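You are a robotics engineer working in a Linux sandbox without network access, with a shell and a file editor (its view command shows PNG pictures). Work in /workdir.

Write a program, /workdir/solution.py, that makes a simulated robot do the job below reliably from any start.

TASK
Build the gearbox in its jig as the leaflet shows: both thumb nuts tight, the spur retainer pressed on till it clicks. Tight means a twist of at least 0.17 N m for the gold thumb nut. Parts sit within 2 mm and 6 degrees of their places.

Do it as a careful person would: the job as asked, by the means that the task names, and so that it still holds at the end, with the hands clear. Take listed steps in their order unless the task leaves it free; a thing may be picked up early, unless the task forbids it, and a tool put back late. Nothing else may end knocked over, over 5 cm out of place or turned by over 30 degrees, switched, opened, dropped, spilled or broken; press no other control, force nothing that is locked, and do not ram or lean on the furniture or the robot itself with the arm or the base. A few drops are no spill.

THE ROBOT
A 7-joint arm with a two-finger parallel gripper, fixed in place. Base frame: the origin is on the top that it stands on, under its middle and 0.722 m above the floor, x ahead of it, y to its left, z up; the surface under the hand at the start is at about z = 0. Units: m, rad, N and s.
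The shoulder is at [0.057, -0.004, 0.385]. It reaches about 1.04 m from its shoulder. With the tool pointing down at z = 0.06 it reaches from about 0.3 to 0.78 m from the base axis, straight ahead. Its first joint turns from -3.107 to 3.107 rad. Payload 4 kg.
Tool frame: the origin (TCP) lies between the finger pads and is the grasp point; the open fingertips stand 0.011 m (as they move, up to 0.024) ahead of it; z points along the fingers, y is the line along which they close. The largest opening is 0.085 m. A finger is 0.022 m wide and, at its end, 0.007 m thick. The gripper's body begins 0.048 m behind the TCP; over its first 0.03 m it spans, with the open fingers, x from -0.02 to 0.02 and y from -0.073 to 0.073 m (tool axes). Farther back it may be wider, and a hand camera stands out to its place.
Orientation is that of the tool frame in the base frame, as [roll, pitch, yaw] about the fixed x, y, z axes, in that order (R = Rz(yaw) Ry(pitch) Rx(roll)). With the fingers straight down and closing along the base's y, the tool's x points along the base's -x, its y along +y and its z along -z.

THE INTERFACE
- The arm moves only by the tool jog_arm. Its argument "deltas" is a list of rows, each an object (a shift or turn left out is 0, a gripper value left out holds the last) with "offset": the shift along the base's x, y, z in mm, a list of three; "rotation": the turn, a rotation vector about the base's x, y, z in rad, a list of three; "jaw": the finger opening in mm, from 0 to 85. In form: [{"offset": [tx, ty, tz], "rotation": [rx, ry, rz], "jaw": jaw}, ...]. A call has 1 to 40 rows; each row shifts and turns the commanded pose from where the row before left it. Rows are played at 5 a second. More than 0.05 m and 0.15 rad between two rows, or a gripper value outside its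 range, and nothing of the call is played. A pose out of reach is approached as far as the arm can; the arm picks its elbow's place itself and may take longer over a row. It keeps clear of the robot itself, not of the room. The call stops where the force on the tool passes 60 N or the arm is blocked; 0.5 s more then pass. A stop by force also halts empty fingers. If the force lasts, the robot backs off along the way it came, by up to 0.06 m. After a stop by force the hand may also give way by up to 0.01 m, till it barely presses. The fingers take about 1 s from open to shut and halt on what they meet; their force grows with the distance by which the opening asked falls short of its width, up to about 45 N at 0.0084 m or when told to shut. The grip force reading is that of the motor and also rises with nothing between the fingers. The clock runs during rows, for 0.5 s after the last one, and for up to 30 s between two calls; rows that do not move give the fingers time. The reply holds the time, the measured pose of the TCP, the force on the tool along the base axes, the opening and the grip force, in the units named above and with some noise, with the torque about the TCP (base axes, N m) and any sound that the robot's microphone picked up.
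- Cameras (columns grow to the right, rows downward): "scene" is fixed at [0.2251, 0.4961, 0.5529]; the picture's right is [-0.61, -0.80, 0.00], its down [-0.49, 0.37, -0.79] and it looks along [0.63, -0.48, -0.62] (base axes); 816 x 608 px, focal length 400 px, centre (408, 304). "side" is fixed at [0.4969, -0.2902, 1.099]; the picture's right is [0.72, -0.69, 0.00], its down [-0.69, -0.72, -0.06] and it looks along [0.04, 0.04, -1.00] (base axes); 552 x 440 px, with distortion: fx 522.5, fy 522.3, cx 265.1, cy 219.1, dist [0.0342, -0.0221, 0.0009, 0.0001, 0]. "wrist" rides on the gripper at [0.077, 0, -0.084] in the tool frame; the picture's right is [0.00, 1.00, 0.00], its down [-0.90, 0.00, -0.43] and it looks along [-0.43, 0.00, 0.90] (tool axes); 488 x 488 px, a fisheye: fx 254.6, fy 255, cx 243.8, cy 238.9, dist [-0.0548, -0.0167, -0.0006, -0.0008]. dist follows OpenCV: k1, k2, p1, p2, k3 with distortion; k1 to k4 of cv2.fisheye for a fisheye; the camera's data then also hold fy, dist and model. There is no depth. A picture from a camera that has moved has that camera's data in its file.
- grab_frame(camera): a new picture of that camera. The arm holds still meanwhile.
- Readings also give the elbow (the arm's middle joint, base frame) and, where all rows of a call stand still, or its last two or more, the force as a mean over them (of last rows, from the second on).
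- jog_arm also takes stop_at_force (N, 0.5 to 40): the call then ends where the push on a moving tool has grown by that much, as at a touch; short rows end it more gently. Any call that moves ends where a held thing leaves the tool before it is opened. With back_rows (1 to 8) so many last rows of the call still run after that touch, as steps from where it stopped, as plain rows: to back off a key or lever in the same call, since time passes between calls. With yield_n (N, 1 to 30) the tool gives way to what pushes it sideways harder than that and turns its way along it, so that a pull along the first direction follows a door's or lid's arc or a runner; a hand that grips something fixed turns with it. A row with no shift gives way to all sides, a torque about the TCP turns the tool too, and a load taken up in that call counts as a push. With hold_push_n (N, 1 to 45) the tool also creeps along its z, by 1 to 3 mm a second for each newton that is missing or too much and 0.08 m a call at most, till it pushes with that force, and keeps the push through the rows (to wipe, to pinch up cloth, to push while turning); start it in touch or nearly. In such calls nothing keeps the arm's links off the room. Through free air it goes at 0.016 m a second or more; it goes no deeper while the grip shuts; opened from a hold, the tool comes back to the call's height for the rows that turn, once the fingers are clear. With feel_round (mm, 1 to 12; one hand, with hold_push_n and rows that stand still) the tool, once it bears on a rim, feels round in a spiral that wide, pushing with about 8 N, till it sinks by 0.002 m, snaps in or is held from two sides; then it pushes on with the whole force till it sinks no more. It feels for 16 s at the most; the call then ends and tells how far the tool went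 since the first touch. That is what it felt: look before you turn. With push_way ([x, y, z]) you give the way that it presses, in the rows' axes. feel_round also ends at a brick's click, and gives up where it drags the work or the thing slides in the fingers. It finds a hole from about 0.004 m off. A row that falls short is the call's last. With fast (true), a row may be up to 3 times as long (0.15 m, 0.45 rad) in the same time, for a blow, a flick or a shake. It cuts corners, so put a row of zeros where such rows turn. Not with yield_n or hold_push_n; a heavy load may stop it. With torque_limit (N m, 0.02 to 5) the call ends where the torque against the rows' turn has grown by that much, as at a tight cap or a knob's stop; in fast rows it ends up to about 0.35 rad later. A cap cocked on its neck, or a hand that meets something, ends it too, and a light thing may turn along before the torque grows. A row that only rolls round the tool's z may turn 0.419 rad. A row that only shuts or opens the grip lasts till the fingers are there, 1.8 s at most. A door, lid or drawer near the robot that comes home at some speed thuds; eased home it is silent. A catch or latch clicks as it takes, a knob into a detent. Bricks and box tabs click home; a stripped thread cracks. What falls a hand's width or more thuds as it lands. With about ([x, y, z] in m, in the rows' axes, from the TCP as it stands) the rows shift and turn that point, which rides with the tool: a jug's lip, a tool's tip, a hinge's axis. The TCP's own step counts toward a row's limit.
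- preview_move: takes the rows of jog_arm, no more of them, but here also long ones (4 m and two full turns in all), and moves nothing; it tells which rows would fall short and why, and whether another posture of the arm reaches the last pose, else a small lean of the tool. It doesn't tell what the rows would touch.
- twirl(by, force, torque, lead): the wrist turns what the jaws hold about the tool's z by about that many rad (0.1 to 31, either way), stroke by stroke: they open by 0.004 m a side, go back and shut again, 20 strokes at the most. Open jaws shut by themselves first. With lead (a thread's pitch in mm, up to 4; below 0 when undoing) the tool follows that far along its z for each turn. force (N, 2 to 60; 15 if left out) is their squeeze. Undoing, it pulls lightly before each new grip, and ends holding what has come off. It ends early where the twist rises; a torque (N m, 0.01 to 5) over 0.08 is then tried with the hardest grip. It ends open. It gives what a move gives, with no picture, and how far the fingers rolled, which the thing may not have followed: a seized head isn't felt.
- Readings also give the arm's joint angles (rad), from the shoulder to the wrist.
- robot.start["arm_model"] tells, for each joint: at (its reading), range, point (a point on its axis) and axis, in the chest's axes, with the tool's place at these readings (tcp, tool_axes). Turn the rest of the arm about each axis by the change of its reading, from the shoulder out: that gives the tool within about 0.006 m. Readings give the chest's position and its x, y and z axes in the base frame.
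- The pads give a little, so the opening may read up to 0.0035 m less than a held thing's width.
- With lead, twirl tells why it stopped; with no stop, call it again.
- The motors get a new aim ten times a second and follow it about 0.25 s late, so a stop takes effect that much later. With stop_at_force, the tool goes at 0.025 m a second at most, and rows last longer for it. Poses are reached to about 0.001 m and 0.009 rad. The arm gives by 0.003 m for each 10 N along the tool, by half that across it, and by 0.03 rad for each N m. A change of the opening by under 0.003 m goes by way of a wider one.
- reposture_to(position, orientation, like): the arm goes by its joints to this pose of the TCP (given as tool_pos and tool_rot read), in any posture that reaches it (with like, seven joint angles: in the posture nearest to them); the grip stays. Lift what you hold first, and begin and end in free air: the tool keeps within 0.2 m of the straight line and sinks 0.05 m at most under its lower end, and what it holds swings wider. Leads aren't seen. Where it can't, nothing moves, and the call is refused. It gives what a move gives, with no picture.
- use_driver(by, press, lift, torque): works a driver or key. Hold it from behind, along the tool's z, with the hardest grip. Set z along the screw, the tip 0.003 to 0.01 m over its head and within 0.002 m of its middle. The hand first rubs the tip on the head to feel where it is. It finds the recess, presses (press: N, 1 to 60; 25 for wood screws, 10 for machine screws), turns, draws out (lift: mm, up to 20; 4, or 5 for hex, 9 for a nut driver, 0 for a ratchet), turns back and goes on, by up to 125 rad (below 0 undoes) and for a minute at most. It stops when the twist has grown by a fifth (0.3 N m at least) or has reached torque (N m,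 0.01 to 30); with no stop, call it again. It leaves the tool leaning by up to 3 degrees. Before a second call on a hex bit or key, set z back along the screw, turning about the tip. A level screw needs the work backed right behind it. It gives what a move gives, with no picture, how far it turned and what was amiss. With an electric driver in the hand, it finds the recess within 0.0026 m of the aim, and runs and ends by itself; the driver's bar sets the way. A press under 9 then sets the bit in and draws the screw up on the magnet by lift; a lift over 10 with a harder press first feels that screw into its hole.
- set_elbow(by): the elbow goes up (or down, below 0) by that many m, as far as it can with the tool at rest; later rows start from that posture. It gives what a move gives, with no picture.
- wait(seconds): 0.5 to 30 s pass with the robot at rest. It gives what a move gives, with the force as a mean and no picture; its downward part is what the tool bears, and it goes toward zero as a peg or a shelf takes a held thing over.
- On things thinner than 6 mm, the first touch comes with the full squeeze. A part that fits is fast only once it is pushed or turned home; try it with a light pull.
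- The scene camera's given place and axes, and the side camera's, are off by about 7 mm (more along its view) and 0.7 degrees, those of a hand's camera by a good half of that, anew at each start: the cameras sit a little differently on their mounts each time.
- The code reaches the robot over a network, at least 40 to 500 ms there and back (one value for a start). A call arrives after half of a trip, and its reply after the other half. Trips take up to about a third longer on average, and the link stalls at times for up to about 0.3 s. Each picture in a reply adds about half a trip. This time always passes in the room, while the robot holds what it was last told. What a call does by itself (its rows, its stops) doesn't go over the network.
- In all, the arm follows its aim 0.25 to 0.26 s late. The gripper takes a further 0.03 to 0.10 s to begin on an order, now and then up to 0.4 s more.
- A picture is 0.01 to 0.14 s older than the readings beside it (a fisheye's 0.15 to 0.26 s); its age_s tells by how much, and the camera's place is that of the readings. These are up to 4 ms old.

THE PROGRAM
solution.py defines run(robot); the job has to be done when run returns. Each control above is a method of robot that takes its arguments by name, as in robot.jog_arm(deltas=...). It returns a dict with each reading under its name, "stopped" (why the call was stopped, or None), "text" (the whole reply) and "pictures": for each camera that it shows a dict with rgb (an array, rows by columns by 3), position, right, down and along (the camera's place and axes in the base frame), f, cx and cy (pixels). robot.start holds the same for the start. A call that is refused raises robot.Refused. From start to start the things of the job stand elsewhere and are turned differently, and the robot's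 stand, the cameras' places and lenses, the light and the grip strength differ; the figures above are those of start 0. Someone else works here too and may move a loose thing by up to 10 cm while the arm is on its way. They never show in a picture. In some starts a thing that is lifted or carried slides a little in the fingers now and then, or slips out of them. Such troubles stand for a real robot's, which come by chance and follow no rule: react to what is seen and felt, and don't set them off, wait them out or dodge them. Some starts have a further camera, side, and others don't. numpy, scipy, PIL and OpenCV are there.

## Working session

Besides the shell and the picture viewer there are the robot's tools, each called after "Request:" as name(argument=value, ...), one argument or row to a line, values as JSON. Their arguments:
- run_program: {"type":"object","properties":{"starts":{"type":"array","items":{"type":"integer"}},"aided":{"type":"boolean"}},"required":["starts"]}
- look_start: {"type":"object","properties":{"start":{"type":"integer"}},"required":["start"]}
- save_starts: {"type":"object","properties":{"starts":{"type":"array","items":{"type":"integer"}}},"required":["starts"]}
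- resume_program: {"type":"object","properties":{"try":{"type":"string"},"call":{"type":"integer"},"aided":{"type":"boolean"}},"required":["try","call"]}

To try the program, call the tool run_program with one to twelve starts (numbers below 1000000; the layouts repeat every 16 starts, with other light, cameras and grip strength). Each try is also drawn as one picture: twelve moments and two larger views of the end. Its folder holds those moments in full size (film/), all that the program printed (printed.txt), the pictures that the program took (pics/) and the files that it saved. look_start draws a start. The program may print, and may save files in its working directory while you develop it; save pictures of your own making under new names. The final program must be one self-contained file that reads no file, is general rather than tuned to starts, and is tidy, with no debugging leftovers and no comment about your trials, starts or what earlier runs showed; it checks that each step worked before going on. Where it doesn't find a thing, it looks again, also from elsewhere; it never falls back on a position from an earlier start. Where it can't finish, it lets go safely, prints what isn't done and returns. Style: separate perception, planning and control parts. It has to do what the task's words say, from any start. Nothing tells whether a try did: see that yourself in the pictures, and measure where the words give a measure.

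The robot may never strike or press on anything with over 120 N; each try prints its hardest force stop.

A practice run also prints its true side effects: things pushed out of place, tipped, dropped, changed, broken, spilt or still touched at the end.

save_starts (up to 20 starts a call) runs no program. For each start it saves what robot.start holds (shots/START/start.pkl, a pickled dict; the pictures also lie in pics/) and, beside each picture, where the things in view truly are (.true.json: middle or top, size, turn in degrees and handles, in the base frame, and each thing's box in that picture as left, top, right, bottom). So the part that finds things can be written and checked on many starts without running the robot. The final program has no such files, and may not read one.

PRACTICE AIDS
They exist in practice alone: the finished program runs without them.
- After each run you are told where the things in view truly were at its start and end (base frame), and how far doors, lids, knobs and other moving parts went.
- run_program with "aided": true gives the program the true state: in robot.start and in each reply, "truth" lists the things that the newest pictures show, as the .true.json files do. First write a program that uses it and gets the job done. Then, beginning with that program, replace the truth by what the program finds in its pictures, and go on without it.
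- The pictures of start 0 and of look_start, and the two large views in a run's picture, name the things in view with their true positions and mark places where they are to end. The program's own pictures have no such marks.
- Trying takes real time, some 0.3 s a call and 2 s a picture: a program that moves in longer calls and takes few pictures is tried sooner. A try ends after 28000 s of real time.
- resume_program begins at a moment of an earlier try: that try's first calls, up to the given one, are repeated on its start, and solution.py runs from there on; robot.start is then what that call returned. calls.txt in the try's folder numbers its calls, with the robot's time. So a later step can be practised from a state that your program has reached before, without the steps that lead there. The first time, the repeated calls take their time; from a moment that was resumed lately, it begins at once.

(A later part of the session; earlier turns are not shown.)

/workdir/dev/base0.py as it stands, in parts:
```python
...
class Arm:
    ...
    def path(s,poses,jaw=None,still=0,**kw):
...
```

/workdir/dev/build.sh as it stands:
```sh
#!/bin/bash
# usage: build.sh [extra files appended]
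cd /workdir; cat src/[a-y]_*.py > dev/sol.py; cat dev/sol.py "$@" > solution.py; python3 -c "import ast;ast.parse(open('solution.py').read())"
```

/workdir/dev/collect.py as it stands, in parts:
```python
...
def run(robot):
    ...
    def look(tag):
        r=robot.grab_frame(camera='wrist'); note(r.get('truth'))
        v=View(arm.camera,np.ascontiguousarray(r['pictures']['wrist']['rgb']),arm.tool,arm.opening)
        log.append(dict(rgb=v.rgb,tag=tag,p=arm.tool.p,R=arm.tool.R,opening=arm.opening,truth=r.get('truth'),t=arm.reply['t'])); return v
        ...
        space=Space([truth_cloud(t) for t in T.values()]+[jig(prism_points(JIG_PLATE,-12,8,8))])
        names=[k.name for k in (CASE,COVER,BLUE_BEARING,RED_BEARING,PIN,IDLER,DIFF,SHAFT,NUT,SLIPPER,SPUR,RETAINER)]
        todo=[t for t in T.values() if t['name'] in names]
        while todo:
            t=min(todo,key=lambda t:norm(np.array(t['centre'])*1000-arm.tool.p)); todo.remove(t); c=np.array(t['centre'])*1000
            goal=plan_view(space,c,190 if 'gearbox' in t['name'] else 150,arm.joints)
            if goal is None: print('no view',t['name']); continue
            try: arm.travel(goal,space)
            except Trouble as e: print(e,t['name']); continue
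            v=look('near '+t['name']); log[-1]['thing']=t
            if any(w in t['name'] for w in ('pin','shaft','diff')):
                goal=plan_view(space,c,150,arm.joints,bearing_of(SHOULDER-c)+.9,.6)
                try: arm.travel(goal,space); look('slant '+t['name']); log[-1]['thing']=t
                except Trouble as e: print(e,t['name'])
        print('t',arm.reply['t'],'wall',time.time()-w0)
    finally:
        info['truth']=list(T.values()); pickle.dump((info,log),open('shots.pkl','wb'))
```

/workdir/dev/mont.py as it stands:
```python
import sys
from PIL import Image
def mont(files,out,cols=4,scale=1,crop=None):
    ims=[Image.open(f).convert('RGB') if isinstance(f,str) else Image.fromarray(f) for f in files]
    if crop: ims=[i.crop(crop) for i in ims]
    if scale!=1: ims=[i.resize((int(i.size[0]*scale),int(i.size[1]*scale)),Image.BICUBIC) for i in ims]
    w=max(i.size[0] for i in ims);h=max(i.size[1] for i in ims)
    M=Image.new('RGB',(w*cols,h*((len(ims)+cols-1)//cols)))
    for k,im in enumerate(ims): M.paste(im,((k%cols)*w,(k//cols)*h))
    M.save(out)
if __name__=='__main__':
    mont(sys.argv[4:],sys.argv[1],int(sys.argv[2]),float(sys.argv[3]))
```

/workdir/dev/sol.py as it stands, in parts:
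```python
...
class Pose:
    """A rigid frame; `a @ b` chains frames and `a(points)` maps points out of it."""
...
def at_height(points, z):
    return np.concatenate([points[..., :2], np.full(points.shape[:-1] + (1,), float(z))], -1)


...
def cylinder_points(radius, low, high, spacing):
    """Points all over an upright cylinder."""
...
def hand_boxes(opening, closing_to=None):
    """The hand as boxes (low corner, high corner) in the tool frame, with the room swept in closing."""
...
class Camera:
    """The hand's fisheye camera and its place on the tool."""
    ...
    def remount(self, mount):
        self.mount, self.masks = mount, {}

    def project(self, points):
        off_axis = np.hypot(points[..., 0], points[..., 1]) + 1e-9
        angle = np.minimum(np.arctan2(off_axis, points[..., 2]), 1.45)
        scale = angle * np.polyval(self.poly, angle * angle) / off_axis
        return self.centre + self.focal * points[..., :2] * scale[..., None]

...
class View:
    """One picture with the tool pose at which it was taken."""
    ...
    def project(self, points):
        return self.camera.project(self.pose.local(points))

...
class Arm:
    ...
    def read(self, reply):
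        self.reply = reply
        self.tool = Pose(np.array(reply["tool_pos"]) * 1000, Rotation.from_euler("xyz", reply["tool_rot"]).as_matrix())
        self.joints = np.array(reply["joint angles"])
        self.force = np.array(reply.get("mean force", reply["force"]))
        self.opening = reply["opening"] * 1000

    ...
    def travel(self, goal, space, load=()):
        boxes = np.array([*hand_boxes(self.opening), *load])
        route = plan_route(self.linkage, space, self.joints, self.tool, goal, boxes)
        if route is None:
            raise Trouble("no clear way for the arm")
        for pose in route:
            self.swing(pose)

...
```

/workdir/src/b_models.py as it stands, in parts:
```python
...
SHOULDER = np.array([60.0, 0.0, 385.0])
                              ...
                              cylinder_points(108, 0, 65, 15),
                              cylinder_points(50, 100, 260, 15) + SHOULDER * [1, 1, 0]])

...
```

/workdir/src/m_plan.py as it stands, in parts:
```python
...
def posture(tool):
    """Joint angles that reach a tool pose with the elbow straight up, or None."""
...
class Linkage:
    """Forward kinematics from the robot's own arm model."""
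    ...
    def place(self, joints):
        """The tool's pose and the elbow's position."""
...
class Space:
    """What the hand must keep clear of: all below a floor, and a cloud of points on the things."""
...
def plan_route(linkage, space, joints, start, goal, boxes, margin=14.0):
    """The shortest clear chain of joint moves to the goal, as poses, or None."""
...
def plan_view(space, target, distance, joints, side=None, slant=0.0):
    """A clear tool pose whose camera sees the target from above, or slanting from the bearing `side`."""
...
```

Request:
run_program(
  starts=[0,9,3],
  aided=true,
)

```text
start 0: the program ran to its end; ended at 146 s after 82 calls; force stops 0; side effects: none; picture: runs/010_start0/film.png
truly, at the start (base frame, m): gearbox case middle [0.661, -0.125, 0.026], turned -28.0 degrees; small red bearing middle [0.529, -0.005, 0.004], turned -92.0 degrees; large blue bearing middle [0.34, -0.088, 0.004], turned 179.0 degrees; small red bearing middle [0.347, -0.026, 0.004], turned -150.0 degrees; large blue bearing middle [0.495, -0.24, 0.004], turned 83.0 degrees; idler pin middle [0.583, -0.036, 0.011], turned -126.0 degrees; top shaft middle [0.72, -0.465, 0.031], turned -32.0 degrees; differential gear middle [0.716, -0.358, 0.021], turned -55.0 degrees; idler gear middle [0.617, -0.43, 0.006], turned 4.0 degrees; gearbox cover middle [0.447, 0.082, 0.016], turned -50.0 degrees; slipper plate middle [0.591, -0.317, 0.004], turned -59.0 degrees; yellow spur gear middle [0.749, -0.269, 0.004], turned 108.0 degrees; gold thumb nut middle [0.553, -0.442, 0.006], turned -175.0 degrees; gold thumb nut middle [0.991, -0.21, 0.006], turned 83.0 degrees; spur retainer middle [0.423, -0.093, 0.007], turned -64.0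 degrees
truly, at the end (base frame, m): gearbox case middle [0.661, -0.125, 0.026], turned -28.0 degrees; small red bearing middle [0.529, -0.005, 0.004], turned -92.0 degrees; large blue bearing middle [0.34, -0.088, 0.004], turned 179.0 degrees; small red bearing middle [0.347, -0.026, 0.004], turned -150.0 degrees; large blue bearing middle [0.495, -0.24, 0.004], turned 83.0 degrees; idler pin middle [0.583, -0.036, 0.011], turned -126.0 degrees; top shaft middle [0.72, -0.465, 0.031], turned -32.0 degrees; differential gear middle [0.716, -0.358, 0.021], turned -55.0 degrees; idler gear middle [0.617, -0.43, 0.006], turned 4.0 degrees; gearbox cover middle [0.447, 0.082, 0.016], turned -50.0 degrees; slipper plate middle [0.591, -0.317, 0.004], turned -59.0 degrees; yellow spur gear middle [0.749, -0.269, 0.004], turned 108.0 degrees; gold thumb nut middle [0.553, -0.442, 0.006], turned -175.0 degrees; gold thumb nut middle [0.991, -0.21, 0.006], turned 83.0 degrees; spur retainer middle [0.423, -0.093, 0.007], turned -64.0 degrees; gearbox leaflet middle [0.802, 0.038, 0.133], turned -39.0 degrees
jig 0.8571428571428571 [ 588.87 -175.64   12.  ] -45.007694781111994
0.98 1.00 1.00 0.96 0.99 1.00 cal [ 5.04 -4.11 -6.71] [-6.05  2.14  7.86] [ 590.98 -174.03   12.  ] -45.28060441418815 0.08309622451392835
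t 74.2 wall 111.85395669937134
t 145.4 wall 188.14043426513672

start 9: the program crashed; ended at 59 s after 33 calls; force stops 0; side effects: none; picture: runs/010_start9/film.png
truly, at the start (base frame, m): gearbox case middle [0.419, 0.238, 0.026], turned 112.0 degrees; small red bearing middle [0.357, 0.465, 0.004], turned -78.0 degrees; large blue bearing middle [0.163, 0.197, 0.004], turned 128.0 degrees; small red bearing middle [0.138, 0.417, 0.004], turned 151.0 degrees; large blue bearing middle [0.18, 0.324, 0.004], turned 105.0 degrees; idler pin middle [0.221, 0.181, 0.011], turned 67.0 degrees; top shaft middle [0.329, -0.019, 0.008], turned 93.0 degrees; differential gear middle [0.299, 0.087, 0.021], turned -3.0 degrees; idler gear middle [0.133, 0.13, 0.006], turned 138.0 degrees; gearbox cover middle [0.381, 0.561, 0.016], turned -27.0 degrees; slipper plate middle [0.225, 0.061, 0.004], turned 40.0 degrees; yellow spur gear middle [0.251, -0.065, 0.004], turned 16.0 degrees; gold thumb nut middle [0.354, 0.085, 0.006], turned -124.0 degrees; gold thumb nut middle [0.176, -0.028, 0.006], turned -144.0 degrees; spur retainer middle [0.192, 0.379, 0.007], turned -108.0 degrees; gearbox leaflet middle [0.609, 0.259, 0.133], turned -88.0 degrees
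truly, at the end (base frame, m): gearbox case middle [0.419, 0.238, 0.026], turned 112.0 degrees; small red bearing middle [0.357, 0.465, 0.004], turned -78.0 degrees; large blue bearing middle [0.163, 0.197, 0.004], turned 128.0 degrees; small red bearing middle [0.138, 0.417, 0.004], turned 151.0 degrees; large blue bearing middle [0.18, 0.324, 0.004], turned 105.0 degrees; idler pin middle [0.221, 0.181, 0.011], turned 67.0 degrees; top shaft middle [0.329, -0.019, 0.008], turned 93.0 degrees; differential gear middle [0.299, 0.087, 0.021], turned -3.0 degrees; idler gear middle [0.133, 0.13, 0.006], turned 138.0 degrees; gearbox cover middle [0.381, 0.561, 0.016], turned -27.0 degrees; slipper plate middle [0.225, 0.061, 0.004], turned 40.0 degrees; yellow spur gear middle [0.251, -0.065, 0.004], turned 16.0 degrees; gold thumb nut middle [0.354, 0.085, 0.006], turned -124.0 degrees; gold thumb nut middle [0.176, -0.028, 0.006], turned -144.0 degrees; spur retainer middle [0.192, 0.379, 0.007], turned -108.0 degrees
jig 0.9206349206349206 [295.53 260.51  12.  ] -89.96453525525797
0.98 1.00 1.00 1.00 1.00 1.00 cal [-3.66 -3.57  4.18] [ 1.33 10.16  1.25] [294.79 258.91  12.  ] -89.80240656081318 0.11665389250303596
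Traceback (most recent call last):
  File "solution.py", line 712, in run
    arm.travel(goal,high); look('survey')
    ~~~~~~~~~~^^^^^^^^^^^
  File "solution.py", line 661, in travel
    self.swing(pose)
    ~~~~~~~~~~^^^^^^
  File "solution.py", line 652, in swing
    self.call("reposture_to", goal, position=(goal.p / 1000).tolist(), like=posture(goal).tolist(),
    ~~~~~~~~~^^^^^^^^^^^^^^^^^^^^^^^^^^^^^^^^^^^^^^^^^^^^^^^^^^^^^^^^^^^^^^^^^^^^^^^^^^^^^^^^^^^^^^
  File "solution.py", line 633, in call
    raise Trouble(f"{control} was refused: {refusal}") from None
<run_path>.Trouble: reposture_to was refused: it found no way there; nothing moved

start 3: the program crashed; ended at 61 s after 35 calls; force stops 0; side effects: none; picture: runs/010_start3/film.png
truly, at the start (base frame, m): gearbox case middle [0.079, -0.648, 0.026], turned -153.0 degrees; small red bearing middle [0.329, -0.36, 0.004], turned -104.0 degrees; large blue bearing middle [0.12, -0.362, 0.004], turned 42.0 degrees; small red bearing middle [0.339, -0.434, 0.004], turned 130.0 degrees; large blue bearing middle [0.256, -0.714, 0.004], turned -133.0 degrees; idler pin middle [0.351, -0.537, 0.011], turned -83.0 degrees; top shaft middle [0.274, -0.839, 0.031], turned -75.0 degrees; differential gear middle [0.311, -0.595, 0.021], turned -104.0 degrees; idler gear middle [0.312, -0.692, 0.006], turned 27.0 degrees; gearbox cover middle [0.26, -0.263, 0.016], turned -172.0 degrees; slipper plate middle [0.062, -0.43, 0.004], turned -96.0 degrees; yellow spur gear middle [0.176, -0.791, 0.004], turned -14.0 degrees; gold thumb nut middle [0.199, -0.695, 0.006], turned -108.0 degrees; gold thumb nut middle [0.156, -0.491, 0.006], turned 20.0 degrees; spur retainer middle [0.096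, -0.307, 0.007], turned -95.0 degrees
truly, at the end (base frame, m): gearbox case middle [0.079, -0.648, 0.026], turned -153.0 degrees; small red bearing middle [0.329, -0.36, 0.004], turned -104.0 degrees; large blue bearing middle [0.12, -0.362, 0.004], turned 42.0 degrees; small red bearing middle [0.339, -0.434, 0.004], turned 130.0 degrees; large blue bearing middle [0.256, -0.714, 0.004], turned -133.0 degrees; idler pin middle [0.351, -0.537, 0.011], turned -83.0 degrees; top shaft middle [0.274, -0.839, 0.031], turned -75.0 degrees; differential gear middle [0.311, -0.595, 0.021], turned -104.0 degrees; idler gear middle [0.312, -0.692, 0.006], turned 27.0 degrees; gearbox cover middle [0.26, -0.263, 0.016], turned -172.0 degrees; slipper plate middle [0.062, -0.43, 0.004], turned -96.0 degrees; yellow spur gear middle [0.176, -0.791, 0.004], turned -14.0 degrees; gold thumb nut middle [0.199, -0.695, 0.006], turned -108.0 degrees; gold thumb nut middle [0.156, -0.491, 0.006], turned 20.0 degrees; spur retainer middle [0.096, -0.307, 0.007], turned -95.0 degrees
jig 0.8095238095238095 [ 245.33 -534.76   12.  ] -90.16920918595272
0.98 1.00 1.00 0.96 1.00 0.99 cal [ 3.4   1.08 -0.51] [4.92 1.42 1.59] [ 244.9  -540.67   12.  ] -90.17080373814457 0.06803329656365009
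Traceback (most recent call last):
  File "solution.py", line 712, in run
    arm.travel(goal,high); look('survey')
    ~~~~~~~~~~^^^^^^^^^^^
  File "solution.py", line 661, in travel
    self.swing(pose)
    ~~~~~~~~~~^^^^^^
  File "solution.py", line 652, in swing
    self.call("reposture_to", goal, position=(goal.p / 1000).tolist(), like=posture(goal).tolist(),
    ~~~~~~~~~^^^^^^^^^^^^^^^^^^^^^^^^^^^^^^^^^^^^^^^^^^^^^^^^^^^^^^^^^^^^^^^^^^^^^^^^^^^^^^^^^^^^^^
  File "solution.py", line 633, in call
    raise Trouble(f"{control} was refused: {refusal}") from None
<run_path>.Trouble: reposture_to was refused: it found no way there; nothing moved
```

```bash
cd /workdir && for s in 0 9 3; do ls -l --time-style=full-iso runs/010_start$s/ runs/010_start$s/pics | awk '{print $7,$9}' | sed -n '2,12p' | tr '\n' ' '; echo; done; tail -5 runs/010_start9/calls.txt | cut -c1-400; tail -5 runs/010_start3/calls.txt | cut -c1-400
```

```text
  00:00:00.000000000 calls.txt 14:35:56.782825019 film 00:00:00.000000000 film.png 14:35:45.963334094 pics 14:35:45.970825505 printed.txt 14:35:45.998825504 shots.pkl 14:32:36.647156238 solution.py       
  00:00:00.000000000 calls.txt 14:34:24.214829176 film 00:00:00.000000000 film.png 14:34:12.655894915 pics 14:34:12.962829682 printed.txt 14:34:12.962829682 shots.pkl 14:32:37.941714411 solution.py       
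  00:00:00.000000000 calls.txt 14:34:22.882829236 film 00:00:00.000000000 film.png 14:34:09.369374457 pics 14:34:10.170829807 printed.txt 14:34:10.166829807 shots.pkl 14:32:37.856679134 solution.py       
28 55.1 s grab_frame
29 57.8 s reposture_to
30 57.9 s grab_frame
31 59.2 s jog_arm
32 59.2 s grab_frame
30 54.6 s grab_frame
31 58.2 s reposture_to
32 58.5 s grab_frame
33 60.0 s jog_arm
34 60.3 s grab_frame
```

```bash
cd /workdir && cat > dev/data.py <<'E'
import sys,pickle,time,glob; sys.path.insert(0,'/workdir/dev')
from sol import *
from mont import mont
np.set_printoptions(precision=2,suppress=True,linewidth=200)
def load(path):
    info,log=pickle.load(open(path+'/shots.pkl','rb')); cam=Camera(info['pic']); cam.remount(Pose(*info['mount']))
    V=[]
    for l in log:
        v=View(cam,l['rgb'],Pose(l['p'],l['R']),l['opening']); v.tag=l['tag']; v.rec=l; V.append(v)
    return info,Pose(*info['jig']),V
def crop(v,P,half,scale):
    u,w=v.project(np.array(P,float)); im=cv2.getRectSubPix(v.rgb,(2*half+1,2*half+1),(float(round(u)),float(round(w))))
    return cv2.resize(im,None,fx=scale,fy=scale,interpolation=cv2.INTER_CUBIC)
E
python3 - <<'E'
import sys; sys.path.insert(0,'dev')
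from data import *
info,jig,V=load('runs/010_start0')
mont([v.rgb for v in V if v.tag=='survey'],'tmp/m.png',3)
print(info['truth'][0])
E
```

```text
{'name': 'gearbox case', 'centre': [0.661, -0.125, 0.026], 'size': [0.172, 0.059, 0.051], 'yaw': -28.0, 'tilt': 0, 'foot_top_z': [0.0, 0.051]}
```

View /workdir/tmp/m.png

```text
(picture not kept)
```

```bash
cd /workdir && python3 - <<'E'
import sys; sys.path.insert(0,'dev')
from data import *
for s,xy in ((9,(270,-130)),(3,(0,-130))):
    info,jig,V=load(f'runs/010_start{s}')
    K=Linkage(pickle.load(open(f'shots/{s}/start.pkl','rb')))
    for v in V:
        if v.tag=='survey': print(v.tool.p,posture(v.tool))
    v=V[-1]; q=posture(v.tool); high=Space(floor=280)
    t=time.time(); g=plan_view(high,jig([*xy,-12]),400,q); print('from',v.tool.p,q,'to',g.p,posture(g),time.time()-t)
    t=time.time(); r=plan_route(K,high,q,v.tool,g,hand_boxes(85)); print([p.p for p in r],time.time()-t)
    for a in np.linspace(q,posture(r[0]),7): print(K.place(a)[0].p)
E
```

```text
[467.9 174.9 314.2] [ 0.41  0.41  0.    1.65 -0.    1.08  1.81]
[ 402.  -116.   315.2] [-0.33  0.23  0.    1.91 -0.    1.    1.87]
from [ 442.3 -117.6  316.1] [-0.3   0.31  0.    1.79 -0.    1.04  1.84] to [ 154.34 -115.82  315.03] [-0.89 -0.29  0.    2.41 -0.    1.02  2.35] 0.023885488510131836
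[array([ 154.34, -115.82,  315.03])] 0.010289669036865234
[ 442.84 -115.    316.11]
[ 391.85 -136.41  326.23]
[ 339.97 -148.65  332.28]
[ 288.87 -151.92  334.18]
[ 240.14 -146.77  331.92]
[ 195.23 -134.03  325.51]
[ 155.36 -114.76  315.01]
[ 263.6 -591.4  315.1] [-1.24  0.84  0.    0.86 -0.    1.44  1.73]
[ 268.3 -739.3  380.4] [-1.43  0.91  0.    0.65 -0.37  1.2   0.8 ]
[ 106.9 -697.2  395.8] [-1.5   0.81  0.    0.69 -0.    1.38  0.  ]
[ 104.4 -436.   315.2] [-1.47  0.39  0.    1.67 -0.    1.08 -0.  ]
from [  65.5 -439.4  315.2] [-1.56  0.39  0.    1.67 -0.    1.08  0.09] to [ 104.29 -435.91  315.03] [-1.47  0.39  0.    1.67 -0.    1.08  0.  ] 0.02172994613647461
[array([ 104.29, -435.91,  315.03])] 0.003730297088623047
[  67.29 -439.26  315.36]
[  73.71 -438.89  315.33]
[  80.12 -438.43  315.3 ]
[  86.51 -437.88  315.27]
[  92.89 -437.23  315.25]
[  99.27 -436.49  315.22]
[ 105.62 -435.66  315.19]
```

```bash
cd /workdir && python3 - <<'E'
s=open('src/b_models.py').read()
s=s.replace('''                              cylinder_points(50, 100, 260, 15) + SHOULDER * [1, 1, 0]])''','''                              cylinder_points(50, 100, 200, 15) + at_height(SHOULDER, 0),
                              cylinder_points(140, 200, 500, 25) + at_height(SHOULDER, 0)])''')
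open('src/b_models.py','w').write(s)
s=open('dev/collect.py').read()
s=s.replace('''            arm.travel(goal,high); look('survey')
''','''            try: arm.travel(goal,high); look('survey')
            except Trouble as e: print(e,goal.p); continue
''').replace("except Trouble as e: print(e,t['name'])","except Trouble as e: print(e,t['name'],goal.p,posture(goal))")
open('dev/collect.py','w').write(s)
E
dev/build.sh dev/collect.py; (for i in $(seq 1 40); do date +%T; free -m | sed -n 2p; ps -eo pid,rss,pcpu,cmd | grep robot_link | grep -v grep | wc -l; uptime; sleep 20; done > tmp/mon.txt 2>&1 &)
```

```text
(no output)
```

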